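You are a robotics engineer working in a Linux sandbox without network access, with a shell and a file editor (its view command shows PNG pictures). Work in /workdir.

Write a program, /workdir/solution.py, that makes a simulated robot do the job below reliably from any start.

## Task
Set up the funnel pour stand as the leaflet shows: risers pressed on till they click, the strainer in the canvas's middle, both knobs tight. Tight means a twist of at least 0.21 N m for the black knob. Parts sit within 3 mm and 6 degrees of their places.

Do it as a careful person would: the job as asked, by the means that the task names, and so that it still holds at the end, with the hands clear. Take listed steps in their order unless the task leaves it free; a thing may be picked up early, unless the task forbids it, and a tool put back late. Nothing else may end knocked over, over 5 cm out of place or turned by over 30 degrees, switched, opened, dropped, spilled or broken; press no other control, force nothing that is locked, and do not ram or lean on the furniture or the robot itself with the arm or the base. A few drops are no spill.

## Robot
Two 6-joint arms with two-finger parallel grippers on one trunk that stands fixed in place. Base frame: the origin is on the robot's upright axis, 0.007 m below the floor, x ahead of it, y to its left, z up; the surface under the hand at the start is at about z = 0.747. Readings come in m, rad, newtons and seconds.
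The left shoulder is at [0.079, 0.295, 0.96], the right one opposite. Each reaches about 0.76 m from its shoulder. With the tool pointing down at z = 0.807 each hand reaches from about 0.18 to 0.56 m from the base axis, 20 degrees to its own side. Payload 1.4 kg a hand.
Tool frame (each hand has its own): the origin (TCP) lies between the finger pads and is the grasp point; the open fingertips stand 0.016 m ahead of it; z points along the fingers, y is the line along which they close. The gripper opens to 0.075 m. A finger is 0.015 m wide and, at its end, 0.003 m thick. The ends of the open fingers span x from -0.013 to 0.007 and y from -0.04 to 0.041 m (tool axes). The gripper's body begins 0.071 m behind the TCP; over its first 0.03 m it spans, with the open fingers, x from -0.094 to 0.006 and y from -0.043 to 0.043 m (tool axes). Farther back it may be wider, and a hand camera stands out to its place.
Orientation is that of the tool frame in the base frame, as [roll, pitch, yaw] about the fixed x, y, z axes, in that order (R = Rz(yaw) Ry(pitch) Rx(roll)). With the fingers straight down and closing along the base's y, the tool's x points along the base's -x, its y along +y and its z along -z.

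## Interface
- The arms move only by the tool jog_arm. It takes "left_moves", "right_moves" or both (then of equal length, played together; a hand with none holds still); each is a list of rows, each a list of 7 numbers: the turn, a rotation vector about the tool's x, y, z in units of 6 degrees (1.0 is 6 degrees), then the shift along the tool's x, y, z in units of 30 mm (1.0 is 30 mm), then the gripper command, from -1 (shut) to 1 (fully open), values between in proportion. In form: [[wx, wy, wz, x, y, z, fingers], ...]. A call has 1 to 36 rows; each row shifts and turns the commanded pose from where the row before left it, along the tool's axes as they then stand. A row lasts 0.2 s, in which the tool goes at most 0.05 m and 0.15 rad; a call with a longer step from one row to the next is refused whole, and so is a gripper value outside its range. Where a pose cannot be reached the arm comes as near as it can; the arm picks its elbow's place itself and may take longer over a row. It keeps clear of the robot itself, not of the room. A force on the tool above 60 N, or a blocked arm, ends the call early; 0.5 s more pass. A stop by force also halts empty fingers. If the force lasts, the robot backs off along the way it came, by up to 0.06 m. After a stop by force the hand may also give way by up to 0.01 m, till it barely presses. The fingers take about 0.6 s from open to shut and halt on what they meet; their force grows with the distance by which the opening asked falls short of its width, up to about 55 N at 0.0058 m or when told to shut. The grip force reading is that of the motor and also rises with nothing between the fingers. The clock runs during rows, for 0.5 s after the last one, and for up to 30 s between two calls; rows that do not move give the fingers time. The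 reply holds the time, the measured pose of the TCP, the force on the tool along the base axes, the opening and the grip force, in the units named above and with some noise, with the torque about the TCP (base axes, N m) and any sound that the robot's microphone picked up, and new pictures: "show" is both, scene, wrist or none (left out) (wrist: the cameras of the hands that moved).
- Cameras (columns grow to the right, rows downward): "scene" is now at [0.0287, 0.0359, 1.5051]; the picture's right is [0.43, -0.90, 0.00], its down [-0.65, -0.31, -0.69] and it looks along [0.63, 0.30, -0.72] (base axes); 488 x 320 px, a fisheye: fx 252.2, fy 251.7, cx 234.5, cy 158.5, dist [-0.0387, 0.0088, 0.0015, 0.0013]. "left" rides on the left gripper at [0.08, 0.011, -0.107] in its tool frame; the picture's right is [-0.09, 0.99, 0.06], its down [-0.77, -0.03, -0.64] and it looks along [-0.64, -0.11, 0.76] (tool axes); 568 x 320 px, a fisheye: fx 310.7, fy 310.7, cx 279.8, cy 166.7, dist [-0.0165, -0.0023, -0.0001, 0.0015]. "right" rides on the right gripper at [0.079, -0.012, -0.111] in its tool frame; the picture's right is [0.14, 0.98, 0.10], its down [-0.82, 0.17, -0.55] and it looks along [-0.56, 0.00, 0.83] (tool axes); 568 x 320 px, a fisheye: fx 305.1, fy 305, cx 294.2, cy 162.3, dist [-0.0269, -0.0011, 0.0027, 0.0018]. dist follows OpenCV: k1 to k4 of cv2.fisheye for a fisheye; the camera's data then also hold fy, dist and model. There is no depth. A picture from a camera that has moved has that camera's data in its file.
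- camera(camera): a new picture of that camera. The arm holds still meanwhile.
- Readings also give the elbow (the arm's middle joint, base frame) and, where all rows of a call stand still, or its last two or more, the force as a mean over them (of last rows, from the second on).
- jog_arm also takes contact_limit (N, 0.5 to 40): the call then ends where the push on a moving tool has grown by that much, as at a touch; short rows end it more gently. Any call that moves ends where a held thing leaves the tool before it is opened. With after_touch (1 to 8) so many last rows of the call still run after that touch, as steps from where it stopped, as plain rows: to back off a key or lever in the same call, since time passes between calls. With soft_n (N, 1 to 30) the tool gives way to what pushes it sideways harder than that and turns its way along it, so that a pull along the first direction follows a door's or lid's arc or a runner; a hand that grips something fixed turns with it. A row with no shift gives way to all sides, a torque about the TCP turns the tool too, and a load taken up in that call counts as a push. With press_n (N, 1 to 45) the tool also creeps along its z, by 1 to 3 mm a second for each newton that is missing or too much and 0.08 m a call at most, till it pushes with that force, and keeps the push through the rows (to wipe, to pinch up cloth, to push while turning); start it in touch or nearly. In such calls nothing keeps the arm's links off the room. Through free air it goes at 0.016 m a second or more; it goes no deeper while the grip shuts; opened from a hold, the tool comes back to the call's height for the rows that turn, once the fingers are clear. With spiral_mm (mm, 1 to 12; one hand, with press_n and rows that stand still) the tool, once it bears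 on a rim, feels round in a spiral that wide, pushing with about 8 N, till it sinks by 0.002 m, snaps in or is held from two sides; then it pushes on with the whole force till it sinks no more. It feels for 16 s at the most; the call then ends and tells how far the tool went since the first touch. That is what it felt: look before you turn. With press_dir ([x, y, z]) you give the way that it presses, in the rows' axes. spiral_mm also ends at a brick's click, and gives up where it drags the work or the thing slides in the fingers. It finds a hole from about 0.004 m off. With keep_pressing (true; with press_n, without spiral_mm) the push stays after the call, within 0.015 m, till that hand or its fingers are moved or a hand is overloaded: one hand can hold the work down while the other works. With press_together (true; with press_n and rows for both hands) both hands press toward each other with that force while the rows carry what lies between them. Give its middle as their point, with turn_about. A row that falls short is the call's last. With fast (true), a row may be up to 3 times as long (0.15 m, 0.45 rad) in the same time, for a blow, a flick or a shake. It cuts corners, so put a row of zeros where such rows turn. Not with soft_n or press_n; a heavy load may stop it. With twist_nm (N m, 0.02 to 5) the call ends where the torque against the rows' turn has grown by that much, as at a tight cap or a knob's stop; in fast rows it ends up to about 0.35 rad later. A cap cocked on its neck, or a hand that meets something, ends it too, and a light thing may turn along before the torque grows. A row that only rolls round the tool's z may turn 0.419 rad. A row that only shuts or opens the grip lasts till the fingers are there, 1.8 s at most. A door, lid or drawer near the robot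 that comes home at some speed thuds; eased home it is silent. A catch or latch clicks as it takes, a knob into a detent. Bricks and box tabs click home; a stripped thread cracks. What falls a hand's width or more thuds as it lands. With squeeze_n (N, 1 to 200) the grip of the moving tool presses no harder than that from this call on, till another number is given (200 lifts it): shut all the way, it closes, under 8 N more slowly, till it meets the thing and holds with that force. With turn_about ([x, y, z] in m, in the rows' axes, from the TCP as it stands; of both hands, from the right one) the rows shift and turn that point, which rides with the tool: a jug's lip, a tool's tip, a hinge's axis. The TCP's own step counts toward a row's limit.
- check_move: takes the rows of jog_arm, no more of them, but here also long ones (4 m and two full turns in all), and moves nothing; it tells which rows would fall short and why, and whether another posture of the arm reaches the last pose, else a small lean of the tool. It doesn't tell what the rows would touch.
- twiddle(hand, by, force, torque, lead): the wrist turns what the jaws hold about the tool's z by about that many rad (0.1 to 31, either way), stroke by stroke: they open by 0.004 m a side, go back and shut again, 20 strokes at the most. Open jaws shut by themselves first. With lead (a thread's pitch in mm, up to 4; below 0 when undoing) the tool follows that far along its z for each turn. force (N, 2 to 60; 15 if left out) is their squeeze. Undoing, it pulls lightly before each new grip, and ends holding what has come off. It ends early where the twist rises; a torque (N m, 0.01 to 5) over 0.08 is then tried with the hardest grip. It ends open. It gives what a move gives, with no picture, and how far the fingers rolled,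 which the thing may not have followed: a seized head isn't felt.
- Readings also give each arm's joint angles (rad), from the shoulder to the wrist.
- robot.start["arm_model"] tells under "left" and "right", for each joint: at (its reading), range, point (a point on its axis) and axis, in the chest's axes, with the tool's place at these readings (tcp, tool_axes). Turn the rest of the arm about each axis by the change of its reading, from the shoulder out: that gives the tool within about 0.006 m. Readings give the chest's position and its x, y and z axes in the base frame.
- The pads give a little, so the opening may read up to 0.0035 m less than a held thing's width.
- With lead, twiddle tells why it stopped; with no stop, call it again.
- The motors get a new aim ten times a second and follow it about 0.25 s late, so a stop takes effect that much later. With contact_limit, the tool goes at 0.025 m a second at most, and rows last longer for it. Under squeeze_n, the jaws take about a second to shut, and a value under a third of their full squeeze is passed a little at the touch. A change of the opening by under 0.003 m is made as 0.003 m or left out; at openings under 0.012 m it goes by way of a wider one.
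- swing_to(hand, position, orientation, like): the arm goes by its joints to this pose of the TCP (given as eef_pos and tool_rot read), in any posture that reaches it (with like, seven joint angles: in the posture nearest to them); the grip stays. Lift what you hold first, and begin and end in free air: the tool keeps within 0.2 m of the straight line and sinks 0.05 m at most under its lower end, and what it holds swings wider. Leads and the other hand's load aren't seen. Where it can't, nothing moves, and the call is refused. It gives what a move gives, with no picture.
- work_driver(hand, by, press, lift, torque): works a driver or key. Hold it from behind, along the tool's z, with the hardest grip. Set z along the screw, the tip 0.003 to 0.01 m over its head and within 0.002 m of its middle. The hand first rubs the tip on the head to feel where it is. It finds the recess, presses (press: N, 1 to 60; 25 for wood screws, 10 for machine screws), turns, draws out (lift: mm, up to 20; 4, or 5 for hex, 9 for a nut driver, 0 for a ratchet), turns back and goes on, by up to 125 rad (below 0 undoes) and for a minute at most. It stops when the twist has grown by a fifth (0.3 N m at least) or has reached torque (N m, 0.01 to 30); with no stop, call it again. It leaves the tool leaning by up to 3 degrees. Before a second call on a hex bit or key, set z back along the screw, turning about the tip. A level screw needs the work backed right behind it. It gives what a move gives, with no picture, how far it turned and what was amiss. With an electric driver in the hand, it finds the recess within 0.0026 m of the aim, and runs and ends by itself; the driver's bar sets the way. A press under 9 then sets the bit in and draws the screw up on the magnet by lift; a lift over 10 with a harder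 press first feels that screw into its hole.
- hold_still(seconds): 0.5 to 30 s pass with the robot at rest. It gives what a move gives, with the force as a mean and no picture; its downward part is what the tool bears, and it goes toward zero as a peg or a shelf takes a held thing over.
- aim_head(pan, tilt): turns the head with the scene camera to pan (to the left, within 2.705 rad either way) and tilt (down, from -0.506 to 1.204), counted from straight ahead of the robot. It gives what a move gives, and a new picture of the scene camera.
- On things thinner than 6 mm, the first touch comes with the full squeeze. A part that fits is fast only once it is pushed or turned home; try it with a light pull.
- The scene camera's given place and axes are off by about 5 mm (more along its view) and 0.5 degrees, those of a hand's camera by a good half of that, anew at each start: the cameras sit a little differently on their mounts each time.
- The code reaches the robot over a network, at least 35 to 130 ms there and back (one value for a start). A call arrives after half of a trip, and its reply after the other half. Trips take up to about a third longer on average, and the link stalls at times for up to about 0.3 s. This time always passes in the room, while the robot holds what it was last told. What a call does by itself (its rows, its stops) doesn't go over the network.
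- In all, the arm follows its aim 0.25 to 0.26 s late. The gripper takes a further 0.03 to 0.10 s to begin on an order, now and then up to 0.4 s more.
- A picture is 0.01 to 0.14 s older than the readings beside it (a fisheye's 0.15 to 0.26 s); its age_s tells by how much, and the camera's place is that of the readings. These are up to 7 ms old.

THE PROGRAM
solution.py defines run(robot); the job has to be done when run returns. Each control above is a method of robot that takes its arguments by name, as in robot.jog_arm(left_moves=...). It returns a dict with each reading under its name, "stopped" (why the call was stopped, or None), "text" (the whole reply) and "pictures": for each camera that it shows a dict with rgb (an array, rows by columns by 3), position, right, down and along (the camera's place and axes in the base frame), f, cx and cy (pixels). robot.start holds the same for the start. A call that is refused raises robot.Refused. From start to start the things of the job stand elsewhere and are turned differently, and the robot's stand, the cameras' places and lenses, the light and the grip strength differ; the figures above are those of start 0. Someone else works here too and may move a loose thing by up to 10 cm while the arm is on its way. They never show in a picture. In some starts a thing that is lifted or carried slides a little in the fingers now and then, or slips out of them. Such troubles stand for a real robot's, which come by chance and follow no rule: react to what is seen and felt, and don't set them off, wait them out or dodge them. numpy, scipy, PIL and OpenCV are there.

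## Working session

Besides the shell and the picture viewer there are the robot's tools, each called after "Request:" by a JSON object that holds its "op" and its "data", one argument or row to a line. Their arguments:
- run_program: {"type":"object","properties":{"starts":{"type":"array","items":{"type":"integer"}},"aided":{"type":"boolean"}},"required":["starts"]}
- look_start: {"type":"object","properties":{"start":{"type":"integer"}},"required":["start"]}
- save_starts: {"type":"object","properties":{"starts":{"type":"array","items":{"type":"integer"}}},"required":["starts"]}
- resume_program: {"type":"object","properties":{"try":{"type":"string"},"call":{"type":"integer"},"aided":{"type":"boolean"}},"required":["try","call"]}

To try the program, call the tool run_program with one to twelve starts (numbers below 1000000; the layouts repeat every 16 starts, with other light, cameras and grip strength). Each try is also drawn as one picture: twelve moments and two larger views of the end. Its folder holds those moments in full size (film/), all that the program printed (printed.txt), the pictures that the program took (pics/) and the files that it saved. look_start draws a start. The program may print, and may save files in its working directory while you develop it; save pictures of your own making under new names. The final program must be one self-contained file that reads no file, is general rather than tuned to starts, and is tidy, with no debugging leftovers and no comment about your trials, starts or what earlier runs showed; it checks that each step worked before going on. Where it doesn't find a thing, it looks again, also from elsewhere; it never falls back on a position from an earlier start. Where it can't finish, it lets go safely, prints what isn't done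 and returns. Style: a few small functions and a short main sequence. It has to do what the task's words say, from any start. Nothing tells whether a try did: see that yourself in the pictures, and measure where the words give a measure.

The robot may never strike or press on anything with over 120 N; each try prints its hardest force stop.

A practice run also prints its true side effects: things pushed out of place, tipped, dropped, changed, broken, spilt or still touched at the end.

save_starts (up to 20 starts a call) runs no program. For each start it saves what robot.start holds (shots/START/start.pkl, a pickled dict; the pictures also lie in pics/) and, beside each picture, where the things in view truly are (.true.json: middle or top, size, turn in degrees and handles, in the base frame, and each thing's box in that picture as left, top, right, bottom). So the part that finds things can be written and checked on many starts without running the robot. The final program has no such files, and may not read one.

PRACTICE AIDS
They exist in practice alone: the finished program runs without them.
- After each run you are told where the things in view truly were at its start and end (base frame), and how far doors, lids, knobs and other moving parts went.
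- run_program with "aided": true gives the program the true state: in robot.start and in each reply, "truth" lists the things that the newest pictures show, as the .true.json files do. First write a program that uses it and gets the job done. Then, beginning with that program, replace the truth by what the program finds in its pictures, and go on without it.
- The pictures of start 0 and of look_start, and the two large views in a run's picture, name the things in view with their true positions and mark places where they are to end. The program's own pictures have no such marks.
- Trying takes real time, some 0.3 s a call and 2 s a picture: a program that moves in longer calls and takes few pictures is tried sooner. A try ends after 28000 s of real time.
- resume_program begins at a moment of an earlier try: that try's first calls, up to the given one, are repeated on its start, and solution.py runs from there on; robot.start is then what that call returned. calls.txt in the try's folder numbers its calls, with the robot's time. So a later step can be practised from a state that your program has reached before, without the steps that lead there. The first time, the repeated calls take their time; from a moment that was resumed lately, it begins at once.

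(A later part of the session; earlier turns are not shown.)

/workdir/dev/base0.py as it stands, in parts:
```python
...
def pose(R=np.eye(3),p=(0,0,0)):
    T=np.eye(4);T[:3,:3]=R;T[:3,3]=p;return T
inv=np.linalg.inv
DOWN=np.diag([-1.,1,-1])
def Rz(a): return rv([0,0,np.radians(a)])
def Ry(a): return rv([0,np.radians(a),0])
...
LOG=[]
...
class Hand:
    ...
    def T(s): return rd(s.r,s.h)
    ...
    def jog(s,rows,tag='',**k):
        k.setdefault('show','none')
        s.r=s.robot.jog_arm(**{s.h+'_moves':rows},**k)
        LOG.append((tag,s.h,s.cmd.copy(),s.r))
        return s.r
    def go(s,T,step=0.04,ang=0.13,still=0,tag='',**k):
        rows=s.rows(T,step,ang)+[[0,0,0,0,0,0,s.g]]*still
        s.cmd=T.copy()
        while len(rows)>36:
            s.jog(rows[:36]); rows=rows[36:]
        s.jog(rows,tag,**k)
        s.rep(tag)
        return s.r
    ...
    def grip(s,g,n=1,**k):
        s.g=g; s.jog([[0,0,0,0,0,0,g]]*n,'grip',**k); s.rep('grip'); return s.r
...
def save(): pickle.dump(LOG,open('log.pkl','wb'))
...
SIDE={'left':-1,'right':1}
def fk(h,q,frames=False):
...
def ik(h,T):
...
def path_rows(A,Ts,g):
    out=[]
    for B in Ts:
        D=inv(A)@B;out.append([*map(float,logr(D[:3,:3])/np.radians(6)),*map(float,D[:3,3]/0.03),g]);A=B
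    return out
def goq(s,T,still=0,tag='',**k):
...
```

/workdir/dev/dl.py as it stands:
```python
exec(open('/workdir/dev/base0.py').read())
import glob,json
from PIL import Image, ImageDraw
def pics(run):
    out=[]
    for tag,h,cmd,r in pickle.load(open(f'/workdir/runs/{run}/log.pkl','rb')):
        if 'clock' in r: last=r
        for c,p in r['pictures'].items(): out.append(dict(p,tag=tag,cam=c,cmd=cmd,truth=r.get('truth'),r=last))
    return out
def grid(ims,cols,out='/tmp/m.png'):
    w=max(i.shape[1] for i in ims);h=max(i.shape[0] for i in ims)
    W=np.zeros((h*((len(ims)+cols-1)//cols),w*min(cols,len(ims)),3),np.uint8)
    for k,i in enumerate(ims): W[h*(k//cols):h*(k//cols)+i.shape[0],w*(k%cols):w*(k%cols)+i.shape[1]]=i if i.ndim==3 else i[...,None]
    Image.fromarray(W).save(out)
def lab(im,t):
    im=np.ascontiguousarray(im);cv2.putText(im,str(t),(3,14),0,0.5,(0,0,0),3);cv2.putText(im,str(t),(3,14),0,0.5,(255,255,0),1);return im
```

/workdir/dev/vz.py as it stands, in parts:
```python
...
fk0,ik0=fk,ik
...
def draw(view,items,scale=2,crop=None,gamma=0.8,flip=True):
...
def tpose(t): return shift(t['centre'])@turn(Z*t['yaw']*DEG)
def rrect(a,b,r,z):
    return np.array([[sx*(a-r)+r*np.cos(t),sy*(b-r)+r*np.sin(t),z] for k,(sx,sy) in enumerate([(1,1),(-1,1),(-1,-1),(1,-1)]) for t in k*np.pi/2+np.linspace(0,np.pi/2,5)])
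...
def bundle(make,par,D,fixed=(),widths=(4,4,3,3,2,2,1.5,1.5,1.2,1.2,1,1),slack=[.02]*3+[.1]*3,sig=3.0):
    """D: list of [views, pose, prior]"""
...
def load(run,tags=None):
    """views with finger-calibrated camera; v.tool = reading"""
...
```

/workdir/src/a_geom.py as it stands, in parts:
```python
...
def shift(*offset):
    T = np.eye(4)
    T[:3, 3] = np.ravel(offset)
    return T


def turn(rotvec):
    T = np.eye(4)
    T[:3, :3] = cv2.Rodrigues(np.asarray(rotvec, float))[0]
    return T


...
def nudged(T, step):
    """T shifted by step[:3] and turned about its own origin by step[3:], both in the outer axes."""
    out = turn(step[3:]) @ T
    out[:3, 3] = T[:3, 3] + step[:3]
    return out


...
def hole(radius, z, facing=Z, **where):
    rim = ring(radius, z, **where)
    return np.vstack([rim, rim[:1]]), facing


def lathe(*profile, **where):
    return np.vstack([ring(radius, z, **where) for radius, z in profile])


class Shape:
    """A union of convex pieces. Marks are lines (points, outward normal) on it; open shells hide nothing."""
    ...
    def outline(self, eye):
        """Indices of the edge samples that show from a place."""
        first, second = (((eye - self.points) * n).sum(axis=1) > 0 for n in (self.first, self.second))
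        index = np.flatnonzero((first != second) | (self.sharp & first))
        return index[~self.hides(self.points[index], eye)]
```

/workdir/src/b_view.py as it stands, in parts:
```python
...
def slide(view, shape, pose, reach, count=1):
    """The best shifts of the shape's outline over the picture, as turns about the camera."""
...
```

View /tmp/m.png

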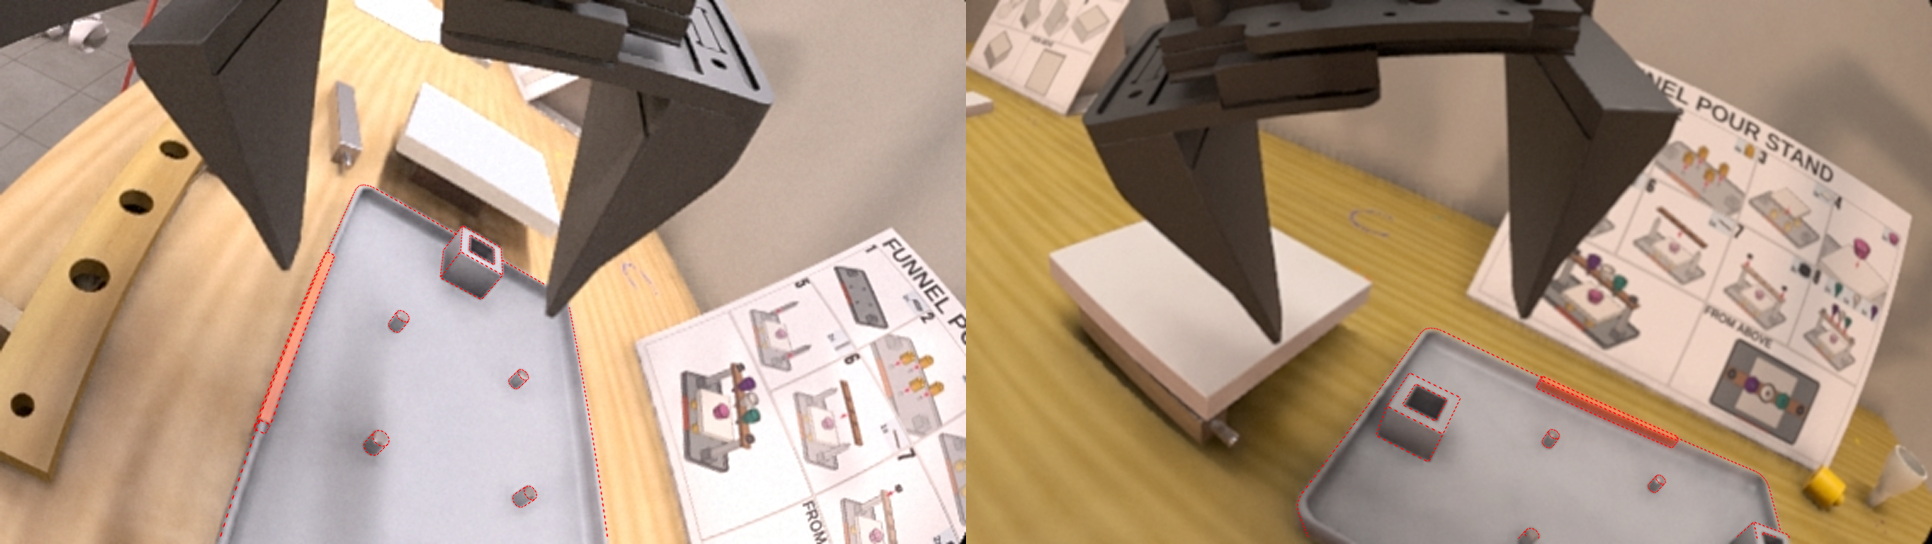

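```bash
cd /workdir; cat > dev/fitpan2.py <<'EOF'
exec(open('dev/vz.py').read())
def pan(sx,so,si,px,py,pr,ph,fl,sw,sw2,s0,s1,sh,sb,rim=0):
    return Shape([box((s*sx-so,s*sx+so),so,(fl,34)) for s in(-1,1)]+[lathe((pr,fl),(pr,ph),x=a*px,y=b*py,sides=12) for a in(-1,1) for b in(-1,1)]+[box((-sw,sw2),(-s0,-s1),(sb,sh))],
      [hole(si*2**.5,34,x=s*sx,sides=4) for s in(-1,1)],[np.vstack([rrect(154.5,95,12,17),rrect(153,93.5,11,19),rrect(152,92,10,0)])][:rim],step=2)
par={'sx': 125, 'so': 16.97, 'si': 10.28, 'px': 42,'py':42,  'pr': 4.07, 'ph': 18.2, 'fl': 8.55, 'sw': 59.76,'sw2':60, 's0': 95.37, 's1': 90.26, 'sh': 19.87,  'sb': 11.54}
D=[]
S=pan(**par,rim=1);S0=pan(**par)
for run in (0,2,7,8):
    V,tr=load(f'005_start{run}',['pan']);t=[t for t in tr if t['name']=='drip pan'][0];T=tpose(t)@shift(0,0,-.017)
    for v in V:
        F,s,_=max([fit([v],S,d@T,[.02]*3+[.1]*3,widths=(8,5,2.5,1.3)) for d in slide(v,S,T,40,3)],key=lambda c:c[1]);v.run=run;v.T=T;v.F=F
        if s>0.4 and v.outline(S0,F)[3].sum()>400: D.append([[v],F])
print(len(D))
par,sc=bundle(pan,par,D,['sx'])
S0=pan(**par)
out=[]
for d,s in zip(D,sc):
    v=d[0][0];F,s,I=fit([v],S0,d[1],[.02]*3+[.1]*3)
    true=v.T@inv(F)@v.tool;q=ik0(v.h,v.tool)
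    out.append(dict(run=v.run,h=v.h,q=q,qc=ik0(v.h,v.cmd),rel=inv(v.tool)@F,F=F,I=I,T=v.T,s=s,tag=v.tag))
    A=turn(-Z*q[0]*SIDE[v.h]);U=[MM]*3+[DEG]*3
    if v.run in(0,8): print(v.run,v.h[0],round(s,2),q.round(1),(gap(A@v.tool,A@true)/U).round(1),'rim',(gap(F,v.F)/U).round(1))
pickle.dump(out,open('dev/armdata.pkl','wb'))
grid([draw(d[0][0],[(S,d[1])],1.7) for d in [D[9],D[11]]],2)
EOF
time python3 dev/fitpan2.py
```

```text
66
0.549 {'sx': 125, 'so': 16.95, 'si': 10.28, 'px': 41.97, 'py': 42.0, 'pr': 4.05, 'ph': 18.22, 'fl': 8.48, 'sw': 59.94, 'sw2': 59.91, 's0': 95.54, 's1': 90.39, 'sh': 20.41, 'sb': 12.16}
0 l 0.55 [0.1 0.2 2.2 0.1 1.8 1.4] [-3.9  0.6  5.8 -3.5 -0.5  1.3] rim [-1.9  0.9  0.4 -0.8 -0.4 -1.6]
0 l 0.58 [ 0.4  0.7  1.3  1.   1.7 -0.3] [-2.9  1.6  1.   0.4 -0.5  5.6] rim [ 0.3 -0.2  0.4  0.4 -0.9  0.4]
0 l 0.59 [0.3 0.5 1.7 0.4 1.6 0.5] [-1.   0.2  1.5 -1.9  0.5  4.6] rim [ 0.2  0.2  0.1 -0.3 -0.6 -0.2]
0 l 0.56 [-0.1  0.5  1.4  1.   1.6  0.5] [ 1.5 -0.1  3.  -1.1  0.5  5.4] rim [ 2.3 -0.1 -3.5 -1.1 -1.5 -0.6]
0 l 0.6 [ 0.3  0.4  1.9  0.3  1.4 -0.4] [-3.3  4.   0.5 -2.5  1.7  4.3] rim [-5.6 -0.6 -4.9 -2.3 -1.3  2.8]
0 l 0.55 [0.  0.3 1.8 1.  1.8 1.2] [ 3.6  1.9  1.7 -1.5 -0.3  4.7] rim [ 1.2  0.5  0.1 -1.2 -0.3 -0.3]
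0 l 0.51 [0.3 0.4 1.9 0.3 1.3 1.1] [ 0.6  4.1  1.  -1.5  1.5  4.9] rim [ 5.2 -1.5 -5.7 -0.9 -3.2 -0.2]
0 l 0.54 [ 0.4  0.5  1.7  0.6  1.4 -0.5] [-4.5  3.2  0.8 -1.5  1.3  5.1] rim [-0.1 -0.3  0.1  0.1 -1.1  0.5]
0 r 0.53 [0.9 1.1 0.8 0.9 1.7 0.6] [-5.2 -1.4 -3.4  0.5  0.8  2.2] rim [-0.1 -0.4  0.4 -0.2 -0.1 -0.2]
0 r 0.41 [ 0.9  0.7  1.2  0.8  1.6 -0.9] [-7.5  2.2 10.6 -0.8  2.4  1.9] rim [-0.4 -2.4  3.4 -0.8  0.4 -0.8]
0 r 0.54 [0.9 1.1 0.7 0.8 1.5 1.3] [-6.3 -3.3 -4.5 -0.1  0.7  2. ] rim [ 0.4  0.1 -0.1 -0.  -0.2  0.1]
0 r 0.58 [ 1.   0.8  1.1  0.6  1.7 -0.6] [-3.8 -3.5 -6.1  0.1  0.9  2.1] rim [ 0.3 -0.1  0.5 -0.4 -0.5  0.1]
0 r 0.55 [0.8 0.5 1.8 0.1 1.7 0.9] [-5.5 -0.6 -0.8 -0.3  0.5  2.3] rim [ 0.3  0.   0.1 -0.2 -0.3 -0.2]
0 r 0.55 [0.8 0.9 1.2 0.4 1.2 1.1] [-6.4 -6.6 -2.  -0.3 -0.   1.8] rim [ 0.9  0.8 -1.   0.2 -0.4  0.2]
0 r 0.52 [ 0.8  0.6  1.5  0.5  1.5 -0.5] [-3.2 -3.1 -2.2  0.5  0.2  2.1] rim [-0.2 -0.4  0.8 -0.2 -0.1 -0.3]
0 r 0.53 [0.8 1.  0.7 1.1 1.8 0.8] [-3.9 -3.6 -2.5  0.7  0.8  1.7] rim [-1.1 -0.5  0.8 -0.3  0.3 -0.4]
0 r 0.54 [ 0.7  0.7  1.3  0.6  1.3 -0. ] [-4.1 -2.7 -1.8  0.3  0.1  2. ] rim [ 2.6  2.5 -2.2  0.3 -0.8  0.3]
8 l 0.57 [0.6 0.7 1.5 0.4 1.8 1.4] [-1.9 -0.7 -2.5  0.3  1.2  2.4] rim [-0.1  0.1  0.3 -0.7 -1.3 -0.7]
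8 l 0.58 [0.7 0.9 0.8 1.3 1.8 1.3] [-0.1  2.9 -0.7  1.2  0.6  2.7] rim [ 1.5  0.1 -1.4 -0.9 -1.3 -0.7]
8 l 0.52 [ 0.7  0.9  1.1  1.   1.7 -1.3] [-5.4  2.7 -1.6  1.4  0.2  2.8] rim [ 0.4 -4.4  3.1 -3.7 -0.2 -0.2]
8 l 0.63 [ 0.6  0.7  1.3  0.5  1.3 -0.7] [-4.9 -0.3 -4.8  0.8  1.4  2.4] rim [ 0.1  1.5  1.7  0.6 -0.7 -0. ]
8 l 0.53 [0.5 0.5 1.6 0.5 1.5 0.7] [-3.5 -1.5 -0.2  0.8  1.7  2.7] rim [-1.5  1.2  1.6  0.6 -0.4  0.5]
8 l 0.52 [ 0.6  1.   0.9  0.9  1.5 -1.1] [-4.7  3.7 -1.5  0.6  0.9  2.8] rim [-0.  -3.7 -3.6 -0.7  0.2 -0. ]
8 l 0.54 [ 0.6  0.7  1.6  0.3  1.5 -0.9] [-5.4  4.  -2.   0.3  1.   2.7] rim [ 0.1  0.8  0.5  0.2 -0.6  0.1]
8 l 0.55 [ 0.6  1.1  0.5  1.4  1.4 -1. ] [-3.2 -0.1 -1.   1.5  0.5  2.6] rim [-0.4 -1.1 -1.2 -0.3  1.  -0.1]
8 r 0.61 [ 0.5  0.5  1.6  0.8  1.5 -1. ] [-2.1 -7.5 -1.4  0.2  3.6  1.7] rim [ 0.  -0.2  0.6 -0.2 -0.4 -0. ]
8 r 0.65 [ 0.5  0.6  1.4  0.5  1.5 -1.2] [-2.  -8.5 -9.3 -0.1  3.   1.5] rim [-0.8  1.7 -2.4  0.4  1.5  0. ]
8 r 0.62 [0.3 0.8 1.1 0.9 1.3 1.2] [-3.9 -3.1 -3.4 -0.1  2.3  1.8] rim [-0.1  0.3 -1.4 -0.3  0.3 -0.1]
8 r 0.6 [0.2 0.4 1.8 0.4 1.6 0.3] [-2.1 -2.3 -4.7  0.   3.   1.8] rim [-0.4 -0.3  0.3 -0.2  0.2 -0.1]
8 r 0.6 [ 0.7  0.9  1.2  0.6  1.7 -0.8] [-4.9 -8.5 -8.6 -0.7  3.6  1.8] rim [-0.3 -0.7  2.6 -1.4 -0.9 -0.5]
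8 r 0.61 [0.4 0.5 1.7 0.3 1.8 0.1] [-2.3 -4.5 -7.3 -0.4  3.4  1.9] rim [ 0.   0.2  0.5 -0.3 -0.8 -0.5]
8 r 0.55 [ 0.3  0.2  2.   0.4  1.6 -0.7] [-0.7 -3.9 -5.9 -0.1  3.   1.6] rim [ 3.5  1.6 -2.5  0.8 -0.5  0.3]
8 r 0.58 [0.  0.5 1.6 0.6 1.4 0.2] [-2.  -1.1 -2.8 -0.1  2.6  1.6] rim [-0.4 -0.3  0.3 -0.2  0.3 -0.1]
8 r 0.59 [0.1 0.5 1.6 0.9 1.2 0.9] [ 0.2 -5.  -0.6  0.7  2.   1.4] rim [ 1.2 -0.1 -0.2 -0.1 -1.1 -0. ]
real	0m19.360s
user	0m18.864s
sys	0m0.660s
```

View /tmp/m.png

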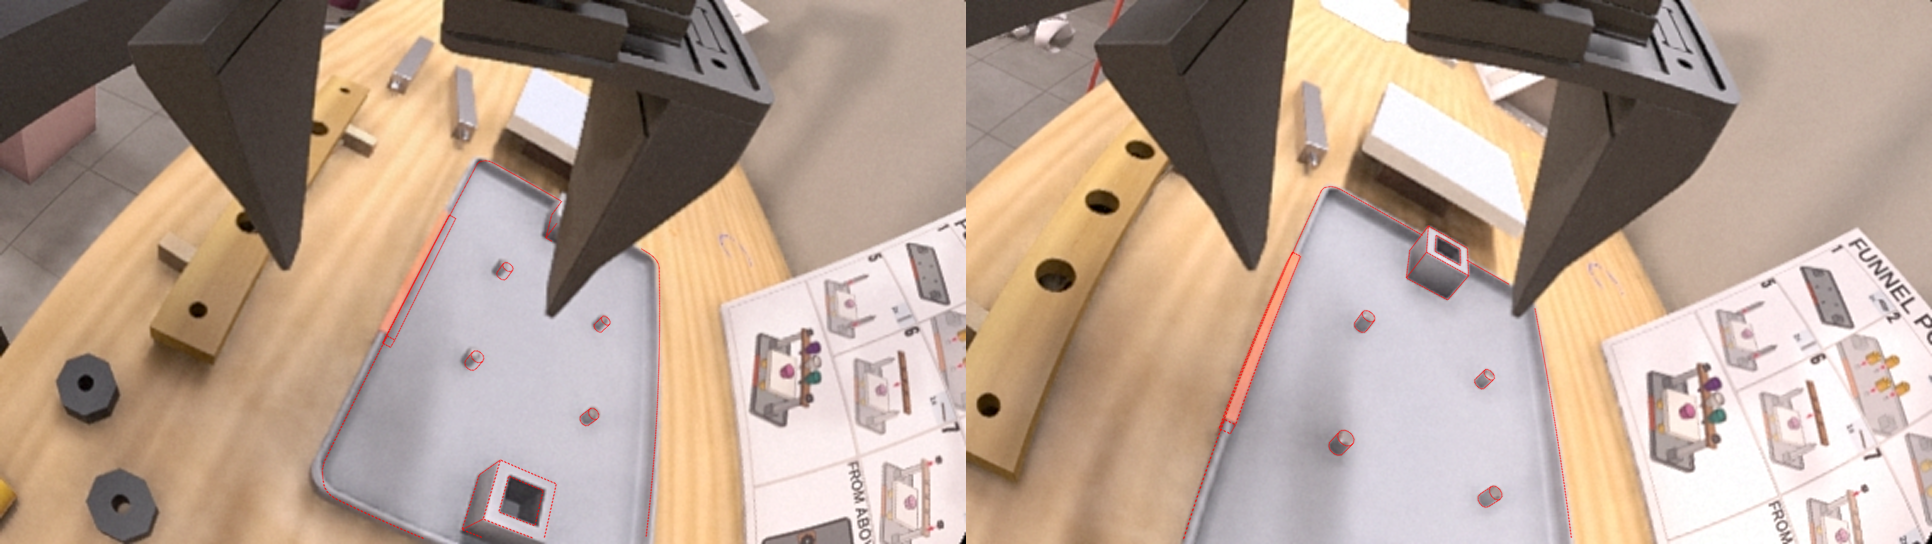

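```bash
cd /workdir; cat > dev/armfit.py <<'EOF'
exec(open('dev/vz.py').read())
from scipy.optimize import least_squares
D=[d for d in pickle.load(open('dev/armdata.pkl','rb')) if d['s']>0.48]
U=np.array([MM]*3+[DEG]*3)
def grav(h,q):
    def E(q):
        F=fk0(h,q,True);return 9.81*(1.3*(F[1]@[0,0,.13,1])[2]+1.0*(F[2]@[-.05,0,.12,1])[2]+.45*(F[3]@[-.05,0,.06,1])[2]+.4*(F[4]@[0,0,.01,1])[2]+.6*(F[5]@[0.01,0,.08,1])[2])
    return np.array([-(E(q+1e-5*e)-E(q))/1e-5 for e in np.eye(6)])
for d in D: d['g']=grav(d['h'],d['q'])
print(np.std([d['g'] for d in D],0),np.mean([d['g'] for d in D],0))
def solve(use,show=False):
  R=[];C=[]
  for run in(0,2,7,8):
    S=[d for d in D if d['run']==run]
    sg=np.r_[[.04]*5+[.08],np.array([.003,.003,.003,.01,.01,.01])*use[0],np.array([.005]*6)*use[1],[.001]*3+[.003]*3,np.array([.003]*3+[.03]*3)*use[2],np.array([.003]*3+[.03]*3)*use[3],np.array([.01]*6)*use[4]]+1e-7
    sg=np.r_[sg,sg,[.0005]*3+[1e-4,1e-4,.005]]
    def err(x,d):
        p=x[:42] if d['h']=='left' else x[42:84]
        T=fk0(d['h'],d['q']+p[:6]+p[6:12]*d['g']+p[12:18]*np.tanh((d['qc']-d['q'])*300)+p[36:42]*np.tanh(d['g']*20))@nudged(np.eye(4),p[18:24]+p[24:30]);T=nudged(T,p[30:36])
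        return gap(d['F'],d['F']@inv(d['rel'])@inv(T)@nudged(d['T'],x[84:]))
    for d in S: d['W']=np.linalg.cholesky(inv(inv(d['I'])+np.diag((U*[.3,.3,.3,.05,.05,.05])**2))).T
    f=lambda z:np.r_[z,np.concatenate([d['W']@err(z*sg,d) for d in S])]
    z=np.zeros(len(sg))
    for it in range(3):
        r=f(z);J=np.array([(f(z+1e-3*e)-r)/1e-3 if s>2e-7 else np.r_[e,np.zeros(len(r)-len(e))] for e,s in zip(np.eye(len(z)),sg)]).T;z-=np.linalg.lstsq(J,r,rcond=None)[0]
    x=z*sg;R+=[err(x,d)/U for d in S];C.append((f(z)**2).sum()+np.linalg.slogdet(J.T@J)[1])
    if show:
        for k in(0,42):print(run,' | '.join(' '.join(f'{v*1000:.0f}' for v in x[k+j:k+j+6]) for j in range(0,42,6) if abs(x[k+j:k+j+6]).max()>1e-5))
  print(use,np.round(C),np.sqrt(np.mean(np.square(R),0)).round(2))
solve([0,0,0,0,0],True)
for u in np.eye(5): solve(u)
solve([1,1,0,0,1],True);solve([1,1,1,1,1])
EOF
time python3 dev/armfit.py
```

```text
[0.     1.5094 0.2433 0.238  0.0887 0.0203] [ 0.     10.4915  5.5025  0.8134  0.0021 -0.0022]
0 -17 3 15 -18 -8 73 | 1 0 -6 -4 6 -0
0 -11 22 -15 13 -28 -35 | 0 0 -5 -6 -3 -0
2 -20 14 -3 29 -7 41 | 0 -1 -2 -4 6 0
2 14 15 -18 -10 12 -41 | 2 1 -5 -2 -9 -0
7 0 -10 12 -36 -6 27 | 1 -1 -3 -6 0 0
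7 -0 1 2 -22 2 -10 | 2 1 -4 5 -2 -0
8 5 -15 30 -2 25 43 | 0 0 1 -3 4 -0
8 -12 39 -51 68 -14 -36 | 2 1 -2 -7 -3 -0
[0, 0, 0, 0, 0] [671. 796. 484. 534.] [1.2  1.37 1.16 0.39 0.68 0.43]
[1. 0. 0. 0. 0.] [570. 566. 405. 474.] [1.17 1.36 0.93 0.37 0.54 0.41]
[0. 1. 0. 0. 0.] [446. 451. 332. 368.] [0.91 0.83 1.08 0.34 0.61 0.36]
[0. 0. 1. 0. 0.] [620. 758. 464. 540.] [1.21 1.33 1.14 0.41 0.76 0.45]
[0. 0. 0. 1. 0.] [501. 509. 340. 369.] [1.05 1.04 0.93 0.28 0.48 0.4 ]
[0. 0. 0. 0. 1.] [652. 769. 470. 507.] [1.18 1.32 1.22 0.37 0.7  0.42]
0 -6 -24 11 -7 4 85 | -0 2 -0 8 1 1 | -3 -3 3 2 -4 -2 | 0 1 -2 -0 7 -1 | -0 -1 1 -0 3 17
0 -10 -23 -19 -7 -25 -35 | 0 2 6 8 14 0 | -3 -1 0 -1 1 -0 | 0 0 -2 -3 -2 -0 | 0 -1 -1 -0 2 3
2 -18 39 -43 52 -7 39 | 0 -1 -0 6 1 -0 | -5 -2 -2 -5 5 2 | 1 0 -0 -1 3 -0 | 0 2 -3 3 4 -0
2 13 -47 31 -41 17 -40 | -0 3 -0 10 -8 -1 | -2 -2 -2 1 2 -6 | 1 -0 -2 2 -4 -0 | -0 -3 2 -3 7 -10
7 4 -68 56 -50 4 36 | 0 3 -0 -2 1 0 | -5 -0 -0 3 -2 -3 | -1 -0 0 -4 1 0 | -0 -4 4 -3 6 2
7 1 -37 29 -25 3 -14 | 0 2 -1 5 -6 0 | -3 -2 -1 -0 -2 -1 | 1 1 0 2 -1 -0 | -0 -2 2 -2 3 1
8 6 -4 1 4 26 40 | -0 1 1 4 2 -0 | -4 -1 -2 -3 -1 -3 | -0 0 -1 -4 -0 -0 | 0 -0 0 0 3 -3
8 -16 28 -26 60 -18 -38 | 0 1 -4 6 19 0 | -3 -2 0 0 -3 -0 | 1 1 0 -3 -4 -0 | -0 2 -2 4 -6 3
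[1, 1, 0, 0, 1] [374. 310. 279. 356.] [0.85 0.75 0.84 0.31 0.52 0.33]
[1, 1, 1, 1, 1] [355. 311. 276. 302.] [0.72 0.45 0.54 0.23 0.47 0.28]
real	0m9.431s
user	0m17.522s
sys	0m0.056s
```

```bash
cd /workdir; python3 - <<'EOF'
exec(open('dev/dl.py').read())
for run in (0,2,7,8):
  for hh in SIDE:
    R=[];prev=None
    for tag,h,cmd,r in pickle.load(open(f'runs/005_start{run}/log.pkl','rb')):
        if h!=hh or 'clock' not in r: continue
        q=np.delete(r[h+'_joint angles'],2);qc=ik(h,cmd)
        if prev is not None and tag: R.append((qc-prev,qc-q))
        prev=q
    R=np.array(R)*1000
    print(run,hh[0],' | '.join('%3.0f±%1.0f %3.0f±%1.0f'%(*[f(R[s*R[:,0,j]>50,1,j]) for s in(1,-1) for f in(np.mean,np.std)],) for j in range(6)))
EOF
cat > dev/e5.py <<'EOF'
def run(robot):
    R=Hand(robot,'right');R.rep=lambda tag='':None;h='right'
    for pi,T0 in enumerate([pose(DOWN,[0.38,-0.3,0.88]),pose(Rz(20)@Ry(-30)@DOWN,[0.6,-0.2,0.88])]):
        up=lambda z:pose(p=[0,0,z])@T0
        for name,step in(('fast',0.015),('mid',0.005),('slow',0.002)):
            for k in range(5):
                R.goq(up(0.04));R.go(T0,step,still=2,tag=f'{pi}{name}')
        for k in range(12): R.go(up(-0.002*(k+1)),tag=f'{pi}creep')
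        q0=ik(h,T0);A=np.array([7,24,17,17,14,13])/1000
        rng=np.random.default_rng(0)
        for name,amp,rep in(('dither1',np.linspace(4,0.8,14),1),('dither2',np.linspace(2.2,0.8,10),2)):
            for k in range(6):
                R.goq(fk(h,q0+rng.normal(0,0.05,6)))
                Ts=[fk(h,q0+A*a*(-1)**i) for i,a in enumerate(amp) for _ in range(rep)]+[T0]
                rows=path_rows(R.cmd,Ts,1.0);R.cmd=T0.copy();R.jog(rows,f'{pi}{name}')
    save()
EOF
cat dev/base0.py dev/e5.py > solution.py
```

```text
0 l nan±nan  -3±4 |  15±3 -23±3 |  11±6 -16±4 |   7±3 -16±5 |  17±1 nan±nan |   9±3 nan±nan
0 r nan±nan  -4±0 |  15±7 -41±13 |  13±10 nan±nan | nan±nan -12±7 | nan±nan -14±4 | nan±nan -10±1
2 l   2±4 -10±0 |  20±5 -31±2 |   6±14 -11±0 |  16±6 -13±10 |  13±0 -15±1 |  18±1 -15±1
2 r  -1±7  -1±1 |  10±15 -29±6 |  15±11  23±19 |  -1±0 -20±8 |  14±0  -8±0 |   7±0 -15±2
7 l   2±0  -7±0 |  20±12 -36±6 |  12±13 -45±0 |  30±0 -11±9 | nan±nan -16±0 |  14±0 -13±0
7 r   2±1 nan±nan |  17±7 nan±nan |   5±14 -20±10 |  13±6 -11±7 |  15±0 -11±0 |  12±1 -13±0
8 l   3±6  -6±3 |  14±7 -32±0 |  16±9   2±24 |  13±8 -21±9 |  17±3 -19±1 |  14±1 -16±1
8 r nan±nan  -7±0 |  14±6 -27±2 |  10±4 -21±1 |  17±1 -15±3 | nan±nan -13±3 |  13±1 -11±1
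numpy/_core/fromnumeric.py:3860: RuntimeWarning: Mean of empty slice.
  return _methods._mean(a, axis=axis, dtype=dtype,
numpy/_core/_methods.py:144: RuntimeWarning: invalid value encountered in scalar divide
  ret = ret.dtype.type(ret / rcount)
numpy/_core/_methods.py:222: RuntimeWarning: Degrees of freedom <= 0 for slice
  ret = _var(a, axis=axis, dtype=dtype, out=out, ddof=ddof,
numpy/_core/_methods.py:180: RuntimeWarning: invalid value encountered in divide
  arrmean = um.true_divide(arrmean, div, out=arrmean,
numpy/_core/_methods.py:214: RuntimeWarning: invalid value encountered in scalar divide
  ret = ret.dtype.type(ret / rcount)
```

Request:
{"op": "run_program", "data": {
  "starts": [0,3],
  "aided": true
}}

```text
start 0: the program crashed; ended at 70 s after 44 calls; force stops 0; side effects: none; picture: runs/007_start0/film.png
truly, at the start (base frame, m): drip pan middle [0.502, 0.194, 0.764], turned -89.0 degrees; primed canvas middle [0.49, 0.463, 0.792], turned 92.0 degrees; pink strainer middle [0.385, -0.297, 0.759], turned 6.0 degrees; square post middle [0.297, 0.467, 0.757], turned 98.0 degrees; square post middle [0.368, 0.439, 0.757], turned 109.0 degrees; oak bridge middle [0.304, 0.207, 0.766], turned 100.0 degrees; purple funnel middle [0.641, -0.045, 0.78], turned 94.0 degrees; white funnel middle [0.32, -0.197, 0.78], turned -167.0 degrees; teal funnel middle [0.494, -0.073, 0.761], turned 157.0 degrees; yellow riser middle [0.426, -0.023, 0.762], turned 141.0 degrees; yellow riser middle [0.395, -0.203, 0.762], turned 76.0 degrees; yellow riser middle [0.287, -0.062, 0.762], turned -94.0 degrees; yellow riser middle [0.487, -0.209, 0.762], turned -49.0 degrees; black knob middle [0.3, 0.02, 0.755], turned -145.0 degrees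; black knob middle [0.346, -0.016, 0.755], turned 168.0 degrees; wooden trestle middle [0.304, 0.207, 0.754], turned -90.0 degrees
truly, at the end (base frame, m): drip pan middle [0.502, 0.194, 0.764], turned -89.0 degrees; primed canvas middle [0.49, 0.463, 0.792], turned 92.0 degrees; pink strainer middle [0.385, -0.297, 0.759], turned 6.0 degrees; square post middle [0.297, 0.467, 0.757], turned 98.0 degrees; square post middle [0.368, 0.439, 0.757], turned 109.0 degrees; oak bridge middle [0.304, 0.207, 0.766], turned 100.0 degrees; purple funnel middle [0.641, -0.045, 0.78], turned 94.0 degrees; white funnel middle [0.32, -0.197, 0.78], turned -167.0 degrees; teal funnel middle [0.494, -0.073, 0.761], turned 157.0 degrees; yellow riser middle [0.426, -0.023, 0.762], turned 141.0 degrees; yellow riser middle [0.395, -0.203, 0.762], turned 76.0 degrees; yellow riser middle [0.287, -0.062, 0.762], turned -94.0 degrees; yellow riser middle [0.487, -0.209, 0.762], turned -49.0 degrees; black knob middle [0.3, 0.02, 0.755], turned -145.0 degrees; black knob middle [0.346, -0.016, 0.755], turned 168.0 degrees; wooden trestle middle [0.304, 0.207, 0.754], turned -90.0 degrees
Traceback (most recent call last):
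  File "solution.py", line 113, in run
    rows=path_rows(R.cmd,Ts,1.0);R.cmd=T0.copy();R.jog(rows,f'{pi}{name}')
                                                 ~~~~~^^^^^^^^^^^^^^^^^^^^
  File "solution.py", line 32, in jog
    s.r=s.robot.jog_arm(**{s.h+'_moves':rows},**k)
        ~~~~~~~~~~~~~~~^^^^^^^^^^^^^^^^^^^^^^^^^^^
Refused: row 1 steps farther than a row can; nothing moved

start 3: the program crashed; ended at 71 s after 44 calls; force stops 0; side effects: none; picture: runs/007_start3/film.png
truly, at the start (base frame, m): drip pan middle [0.42, 0.065, 0.758], turned -91.0 degrees; primed canvas middle [0.39, 0.366, 0.786], turned 74.0 degrees; pink strainer middle [0.333, -0.188, 0.753], turned 27.0 degrees; square post middle [0.276, 0.373, 0.751], turned 85.0 degrees; square post middle [0.326, 0.339, 0.751], turned 93.0 degrees; oak bridge middle [0.27, 0.049, 0.76], turned 90.0 degrees; purple funnel middle [0.353, -0.327, 0.774], turned 63.0 degrees; white funnel middle [0.393, -0.221, 0.755], turned 117.0 degrees; teal funnel middle [0.287, -0.41, 0.774], turned -154.0 degrees; yellow riser middle [0.264, -0.163, 0.756], turned 139.0 degrees; yellow riser middle [0.547, -0.182, 0.756], turned -159.0 degrees; yellow riser middle [0.264, -0.326, 0.756], turned -143.0 degrees; yellow riser middle [0.439, -0.393, 0.756], turned -80.0 degrees; black knob middle [0.238, -0.245, 0.749], turned 111.0 degrees; black knob middle [0.6, -0.343, 0.749], turned 137.0 degrees; wooden trestle middle [0.27, 0.049, 0.748], turned -90.0 degrees
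truly, at the end (base frame, m): drip pan middle [0.42, 0.065, 0.758], turned -91.0 degrees; primed canvas middle [0.39, 0.366, 0.786], turned 74.0 degrees; pink strainer middle [0.333, -0.188, 0.753], turned 27.0 degrees; square post middle [0.276, 0.373, 0.751], turned 85.0 degrees; square post middle [0.326, 0.339, 0.751], turned 93.0 degrees; oak bridge middle [0.27, 0.049, 0.76], turned 90.0 degrees; purple funnel middle [0.438, -0.29, 0.756], turned 91.0 degrees; white funnel middle [0.393, -0.221, 0.755], turned 117.0 degrees; teal funnel middle [0.287, -0.41, 0.774], turned -154.0 degrees; yellow riser middle [0.264, -0.163, 0.756], turned 139.0 degrees; yellow riser middle [0.547, -0.182, 0.756], turned -159.0 degrees; yellow riser middle [0.264, -0.326, 0.756], turned -143.0 degrees; yellow riser middle [0.439, -0.393, 0.756], turned -80.0 degrees; black knob middle [0.238, -0.245, 0.749], turned 111.0 degrees; black knob middle [0.6, -0.343, 0.749], turned 137.0 degrees; funnel stand middle [0.47, -0.226, 0.759], turned -56.0 degrees
Traceback (most recent call last):
  File "solution.py", line 113, in run
    rows=path_rows(R.cmd,Ts,1.0);R.cmd=T0.copy();R.jog(rows,f'{pi}{name}')
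                                                 ~~~~~^^^^^^^^^^^^^^^^^^^^
  File "solution.py", line 32, in jog
    s.r=s.robot.jog_arm(**{s.h+'_moves':rows},**k)
        ~~~~~~~~~~~~~~~^^^^^^^^^^^^^^^^^^^^^^^^^^^
Refused: row 1 steps farther than a row can; nothing moved
```

```bash
cd /workdir; python3 - <<'EOF'
exec(open('dev/dl.py').read())
for f in sorted(glob.glob('runs/007*/log.pkl')):
    G={}
    for tag,h,cmd,r in pickle.load(open(f,'rb')):
        if tag: G.setdefault(tag,[]).append(np.r_[r[h+'_eef_pos']-cmd[:3,3],ik(h,cmd)-np.delete(r[h+'_joint angles'],2)]*1000)
    for k,v in G.items():
        v=np.array(v)
        if 'creep' in k: print(k,' '.join('%.0f,%.0f,%.0f'%tuple(x[:3]) for x in v))
        else: print(k,' '.join('%.0f'%x for x in v.mean(0)),'  sd',' '.join('%.1f'%x for x in v[1:].std(0)))
EOF
```

```text
(no output)
```

```bash
cd /workdir; sed -i 's/R.goq(fk(h,q0+rng.normal(0,0.05,6)))/R.goq(fk(h,q0+rng.normal(0,0.05,6)));R.goq(T0)/; s/np.linspace(4,0.8,14)/np.linspace(3,0.8,14)/; s/R.jog(rows,f.{pi}{name}.)/R.jog(rows,f"{pi}{name}",fast=True)/; s/A=np.array(\[7,24,17,17,14,13\])/A=np.array([7,24,-17,17,14,13])/' dev/e5.py
cat > dev/tail.py <<'EOF'
_run=run
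def run(robot):
    try: _run(robot)
    except Exception:
        import traceback; print(traceback.format_exc()[-500:])
    finally: save()
EOF
cat dev/base0.py dev/e5.py dev/tail.py > solution.py
```

```text
(no output)
```

Request:
{"op": "run_program", "data": {
  "starts": [0],
  "aided": true
}}

```text
start 0: the program ran to its end; ended at 277 s after 156 calls; force stops 0; side effects: none; picture: runs/008_start0/film.png
truly, at the start (base frame, m): drip pan middle [0.502, 0.194, 0.764], turned -89.0 degrees; primed canvas middle [0.49, 0.463, 0.792], turned 92.0 degrees; pink strainer middle [0.385, -0.297, 0.759], turned 6.0 degrees; square post middle [0.297, 0.467, 0.757], turned 98.0 degrees; square post middle [0.368, 0.439, 0.757], turned 109.0 degrees; oak bridge middle [0.304, 0.207, 0.766], turned 100.0 degrees; purple funnel middle [0.641, -0.045, 0.78], turned 94.0 degrees; white funnel middle [0.32, -0.197, 0.78], turned -167.0 degrees; teal funnel middle [0.494, -0.073, 0.761], turned 157.0 degrees; yellow riser middle [0.426, -0.023, 0.762], turned 141.0 degrees; yellow riser middle [0.395, -0.203, 0.762], turned 76.0 degrees; yellow riser middle [0.287, -0.062, 0.762], turned -94.0 degrees; yellow riser middle [0.487, -0.209, 0.762], turned -49.0 degrees; black knob middle [0.3, 0.02, 0.755], turned -145.0 degrees; black knob middle [0.346, -0.016, 0.755], turned 168.0 degrees; wooden trestle middle [0.304, 0.207, 0.754], turned -90.0 degrees
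truly, at the end (base frame, m): drip pan middle [0.502, 0.194, 0.764], turned -89.0 degrees; primed canvas middle [0.49, 0.463, 0.792], turned 92.0 degrees; pink strainer middle [0.385, -0.297, 0.759], turned 6.0 degrees; square post middle [0.297, 0.467, 0.757], turned 98.0 degrees; square post middle [0.368, 0.439, 0.757], turned 109.0 degrees; oak bridge middle [0.304, 0.207, 0.766], turned 100.0 degrees; purple funnel middle [0.641, -0.045, 0.78], turned 94.0 degrees; white funnel middle [0.32, -0.197, 0.78], turned -167.0 degrees; teal funnel middle [0.494, -0.073, 0.761], turned 157.0 degrees; yellow riser middle [0.426, -0.023, 0.762], turned 141.0 degrees; yellow riser middle [0.395, -0.203, 0.762], turned 76.0 degrees; yellow riser middle [0.287, -0.062, 0.762], turned -94.0 degrees; yellow riser middle [0.487, -0.209, 0.762], turned -49.0 degrees; black knob middle [0.3, 0.02, 0.755], turned -145.0 degrees; black knob middle [0.346, -0.016, 0.755], turned 168.0 degrees; funnel stand middle [0.577, -0.124, 0.765], turned -70.0 degrees
```

```bash
cd /workdir; cat > dev/a5.py <<'EOF'
exec(open('dev/dl.py').read())
import sys
for f in sorted(glob.glob(f'runs/{sys.argv[1]}*/log.pkl')):
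    G={}
    for tag,h,cmd,r in pickle.load(open(f,'rb')):
        if tag: G.setdefault(tag,[]).append(np.r_[r[h+'_eef_pos']-cmd[:3,3],ik(h,cmd)-np.delete(r[h+'_joint angles'],2)]*1000)
    for k,v in G.items():
        v=np.array(v)
        if 'creep' in k: print(k,' '.join('%.0f,%.0f,%.0f'%tuple(x[:3]) for x in v))
        else: print(k,' '.join('%.0f'%x for x in v.mean(0)),'  sd',' '.join('%.1f'%x for x in v[1:].std(0)))
EOF
python3 dev/a5.py 008
```

```text
0fast 4 -1 9 3 15 19 -14 -2 -3   sd 0.7 0.1 0.6 0.9 0.0 1.9 2.6 0.0 0.0
0mid 3 -1 9 3 16 20 -18 -2 -3   sd 0.2 0.1 0.9 0.0 0.9 2.2 2.6 0.0 0.0
0slow 3 -1 11 3 17 24 -23 -2 -3   sd 0.5 0.2 0.4 0.0 0.0 1.7 1.0 0.0 0.0
0creep 3,-1,11 3,-1,12 4,-1,12 4,-1,13 4,-1,13 3,-1,13 3,-1,12 4,-1,12 4,-1,13 5,-1,12 4,-1,12 5,-1,12
0dither1 -1 0 1 -1 -4 7 -12 -2 -2   sd 0.6 0.4 0.8 1.4 1.2 3.6 3.1 1.1 1.9
0dither2 -1 0 2 -2 1 6 -13 -4 -2   sd 0.7 0.4 0.4 1.2 1.8 3.5 1.9 1.0 0.8
1fast 1 -0 18 -3 29 13 -21 -14 -10   sd 0.7 0.3 2.0 0.9 2.9 3.9 2.0 0.0 0.5
1mid -0 -1 16 -2 25 13 -24 -13 -9   sd 0.9 0.3 1.4 1.0 0.0 3.7 1.4 0.0 0.0
1slow -5 -2 7 -2 26 -15 -14 -13 -8   sd 2.6 0.6 4.7 1.0 1.0 16.4 6.7 0.9 0.9
1creep -8,-3,1 -9,-3,1 -9,-2,2 -10,-3,2 -9,-3,3 -9,-3,4 -9,-3,5 -8,-2,6 -8,-2,7 -7,-2,9 -9,-3,8 -8,-3,8
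1dither1 -11 -3 -1 1 34 -60 4 -2 5   sd 0.5 0.5 1.4 0.8 2.3 3.5 4.5 1.6 1.0
1dither2 -11 -3 4 2 44 -57 -1 -0 8   sd 0.2 0.9 2.1 2.3 5.6 3.8 3.1 1.6 1.6
```

```bash
cd /workdir; python3 - <<'EOF'
exec(open('dev/dl.py').read())
L=pickle.load(open('runs/008_start0/log.pkl','rb'))
k0=set(L[0][3])
t=0
for i,(tag,h,cmd,r) in enumerate(L):
    if 79<=i<111: print(i,tag,round(r['clock']-t,1),((r[h+'_eef_pos']-cmd[:3,3])*1000).round(),((ik(h,cmd)-np.delete(r[h+'_joint angles'],2))*1000).round(),r[h+'_wrist_force'],r['stopped'],{k:r[k] for k in set(r)-k0 if 'mean' not in k})
    t=r['clock']
print(ik(h,L[100][2]))
EOF
```

```text
79 1fast 1.5 [ 1.  1. 19.] [ -5.  34.   9. -16. -15. -12.] [1.0, 0.7, 3.4] None {}
80  0.8 [ 6.  1. 11.] [ -3.  27. -20.  42. -15. -10.] [-7.3, -1.5, -1.0] None {}
81 1fast 1.5 [ 1. -0. 20.] [ -3.  32.  16. -20. -13. -10.] [0.6, 0.5, 3.2] None {}
82  0.8 [6. 1. 8.] [ -3.  26. -25.  43. -13. -10.] [-7.3, -1.0, -1.1] None {}
83 1fast 1.5 [ 1. -0. 19.] [ -3.  29.  15. -20. -13. -10.] [0.4, 0.5, 2.7] None {}
84  0.8 [ 7.  0. 12.] [ -1.  20.  -5.  31. -13.  -9.] [-7.1, -1.3, -1.4] None {}
85 1fast 1.6 [ 1. -1. 17.] [ -3.  25.  20. -25. -13.  -9.] [1.7, 1.1, 3.2] None {}
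86  0.7 [ 5. -0.  7.] [ -1.  20. -22.  38. -13.  -9.] [-6.3, -1.4, -1.6] None {}
87 1fast 1.6 [-0. -1. 15.] [ -1.  25.   9. -22. -13.  -9.] [4.5, 0.8, 2.8] None {}
88  0.7 [4. 1. 3.] [ -3.  20. -34.  45. -13.  -9.] [-5.4, -1.7, -1.7] None {}
89 1mid 2.8 [ 0. -0. 15.] [ -3.  25.   9. -16. -13.  -9.] [2.7, 0.4, 2.0] None {}
90  0.7 [6. 1. 6.] [ -3.  20. -25.  43. -13.  -9.] [-4.0, -1.2, -2.1] None {}
91 1mid 2.8 [ 1. -1. 17.] [ -1.  25.  18. -25. -13.  -9.] [3.0, 0.2, 2.8] None {}
92  0.7 [ 7.  1. 11.] [ -3.  20.  -6.  31. -13.  -9.] [-5.0, -0.7, -1.1] None {}
93 1mid 2.8 [-2. -1. 14.] [ -3.  25.   9. -23. -13.  -9.] [1.6, 0.0, 1.9] None {}
94  0.7 [2. 0. 0.] [ -5.  20. -43.  45. -13.  -9.] [-3.4, -0.1, -2.0] None {}
95 1mid 2.8 [ 0. -0. 17.] [ -3.  25.  18. -27. -13.  -9.] [2.4, 0.7, 3.3] None {}
96  0.7 [ 8.  1. 12.] [ -3.  20.  -5.  35. -13.  -9.] [-7.1, -0.5, -0.8] None {}
97 1mid 2.8 [-0. -1. 16.] [ -1.  25.  15. -25. -13.  -9.] [2.8, 0.4, 2.3] None {}
98  0.7 [ 8.  1. 13.] [ -3.  20.   1.  31. -13.  -9.] [-6.8, -1.4, -1.9] None {}
99 1slow 5.2 [-2. -1. 12.] [ -3.  25.   2. -20. -13.  -9.] [5.8, 1.7, 2.3] None {}
100  0.7 [ 4. -0.  5.] [ -1.  20. -27.  42. -13.  -7.] [-3.3, -0.4, -2.2] None {}
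101 1slow 5.2 [-2. -1. 12.] [ -3.  25.   1. -20. -13.  -9.] [6.3, 1.3, 2.9] None {}
102  0.7 [5. 1. 8.] [ -3.  20. -15.  33. -13.  -9.] [-4.3, -0.7, -1.9] None {}
103 1slow 5.2 [-4. -2.  9.] [ -1.  25. -10. -15. -13.  -7.] [5.9, 1.1, 2.2] None {}
104  0.7 [3. 0. 4.] [ -3.  20. -31.  40. -13.  -7.] [-1.2, -0.3, -1.5] None {}
105 1slow 5.2 [-6. -2.  5.] [ -3.  27. -24.  -9. -13.  -7.] [8.3, 2.1, 2.3] None {}
106  0.8 [-3. -2. -8.] [ -1.  22. -71.  50. -11.  -7.] [-0.1, 0.2, -2.3] None {}
107 1slow 5.2 [-9. -3. -1.] [ -1.  27. -43.  -2. -11.  -7.] [8.9, 2.0, 0.8] None {}
108 1creep 0.7 [-8. -3.  1.] [ -1.  28. -37.  -7. -11.  -7.] [9.0, 1.1, 1.4] None {}
109 1creep 0.8 [-9. -3.  1.] [ -1.  29. -40.  -7. -11.  -7.] [8.8, 1.6, 1.4] None {}
110 1creep 0.7 [-9. -2.  2.] [ -1.  30. -39.  -5. -11.  -7.] [8.8, 1.5, 1.1] None {}
[ 0.1684  0.839   0.9166  0.8695  1.4808 -0.1569]
```

```bash
cd /workdir; cat > dev/e6.py <<'EOF'
def run(robot):
    R=Hand(robot,'right');R.rep=lambda tag='':None;h='right'
    def swing(T):
        R.r=robot.swing_to(hand=h,position=T[:3,3].tolist(),orientation=Rot.from_matrix(T[:3,:3]).as_euler('xyz').tolist(),like=np.insert(ik(h,T),2,0).tolist());R.cmd=T.copy();LOG.append(('swing',h,T,R.r))
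    def hold(s):
        R.r=robot.hold_still(seconds=s);LOG.append(('hold',h,R.cmd,R.r))
    T0=pose(Rz(20)@Ry(-30)@DOWN,[0.6,-0.2,0.88])
    up=lambda z:pose(p=[0,0,z])@T0
    swing(up(0.04));hold(1)
    for k in range(6):
        R.go(T0,0.002,still=2,tag='slow');R.go(up(0.04),0.005,tag='upslow')
    swing(up(0.04))
    for k in range(6):
        R.go(T0,0.002,still=2,tag='slow');R.goq(up(0.04),tag='upfast')
    swing(T0);hold(30);hold(30);swing(T0);swing(up(-0.003));swing(up(-0.02))
    T0=pose(DOWN,[0.38,-0.11,0.80]);R.goq(up(0.08));R.grip(-1,4);swing(up(0.05));R.go(T0,0.005,tag='near')
    for lim in (3,6,10):
        R.go(up(-0.08),0.003,tag=f'touch{lim}',contact_limit=lim);print(R.r['text'][:0],R.r['stopped'],R.T[:3,3]);R.cmd=R.T;hold(1)
        R.go(T0,0.005,tag='back')
    R.go(up(-0.03),0.003,tag='near')
    for f in (2,5,15):
        R.jog([[0]*6+[-1]]*10,f'press{f}',press_n=f);print(R.T[:3,3])
    R.cmd=R.T;hold(1);R.go(T0,0.005,tag='back')
EOF
cat dev/base0.py dev/e6.py dev/tail.py > solution.py
cat > dev/a6.py <<'EOF'
exec(open('dev/dl.py').read())
import sys
L=pickle.load(open(sorted(glob.glob('runs/*/log.pkl'))[-1],'rb'))
k0=set(L[0][3]);t=0;f=lambda v:' '.join('%.0f'%x for x in v)
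for i,(tag,h,cmd,r) in enumerate(L):
    print(tag,round(r['clock']-t,1),'|',f((r[h+'_eef_pos']-cmd[:3,3])*1000),'|',f((ik(h,cmd)-np.delete(r[h+'_joint angles'],2))*1000),'|',f(r[h+'_wrist_force']),r['stopped'] or '',{k:r[k] for k in set(r)-k0 if 'mean' not in k and 'allow' not in k} or '')
    t=r['clock']
EOF
```

```text
(no output)
```

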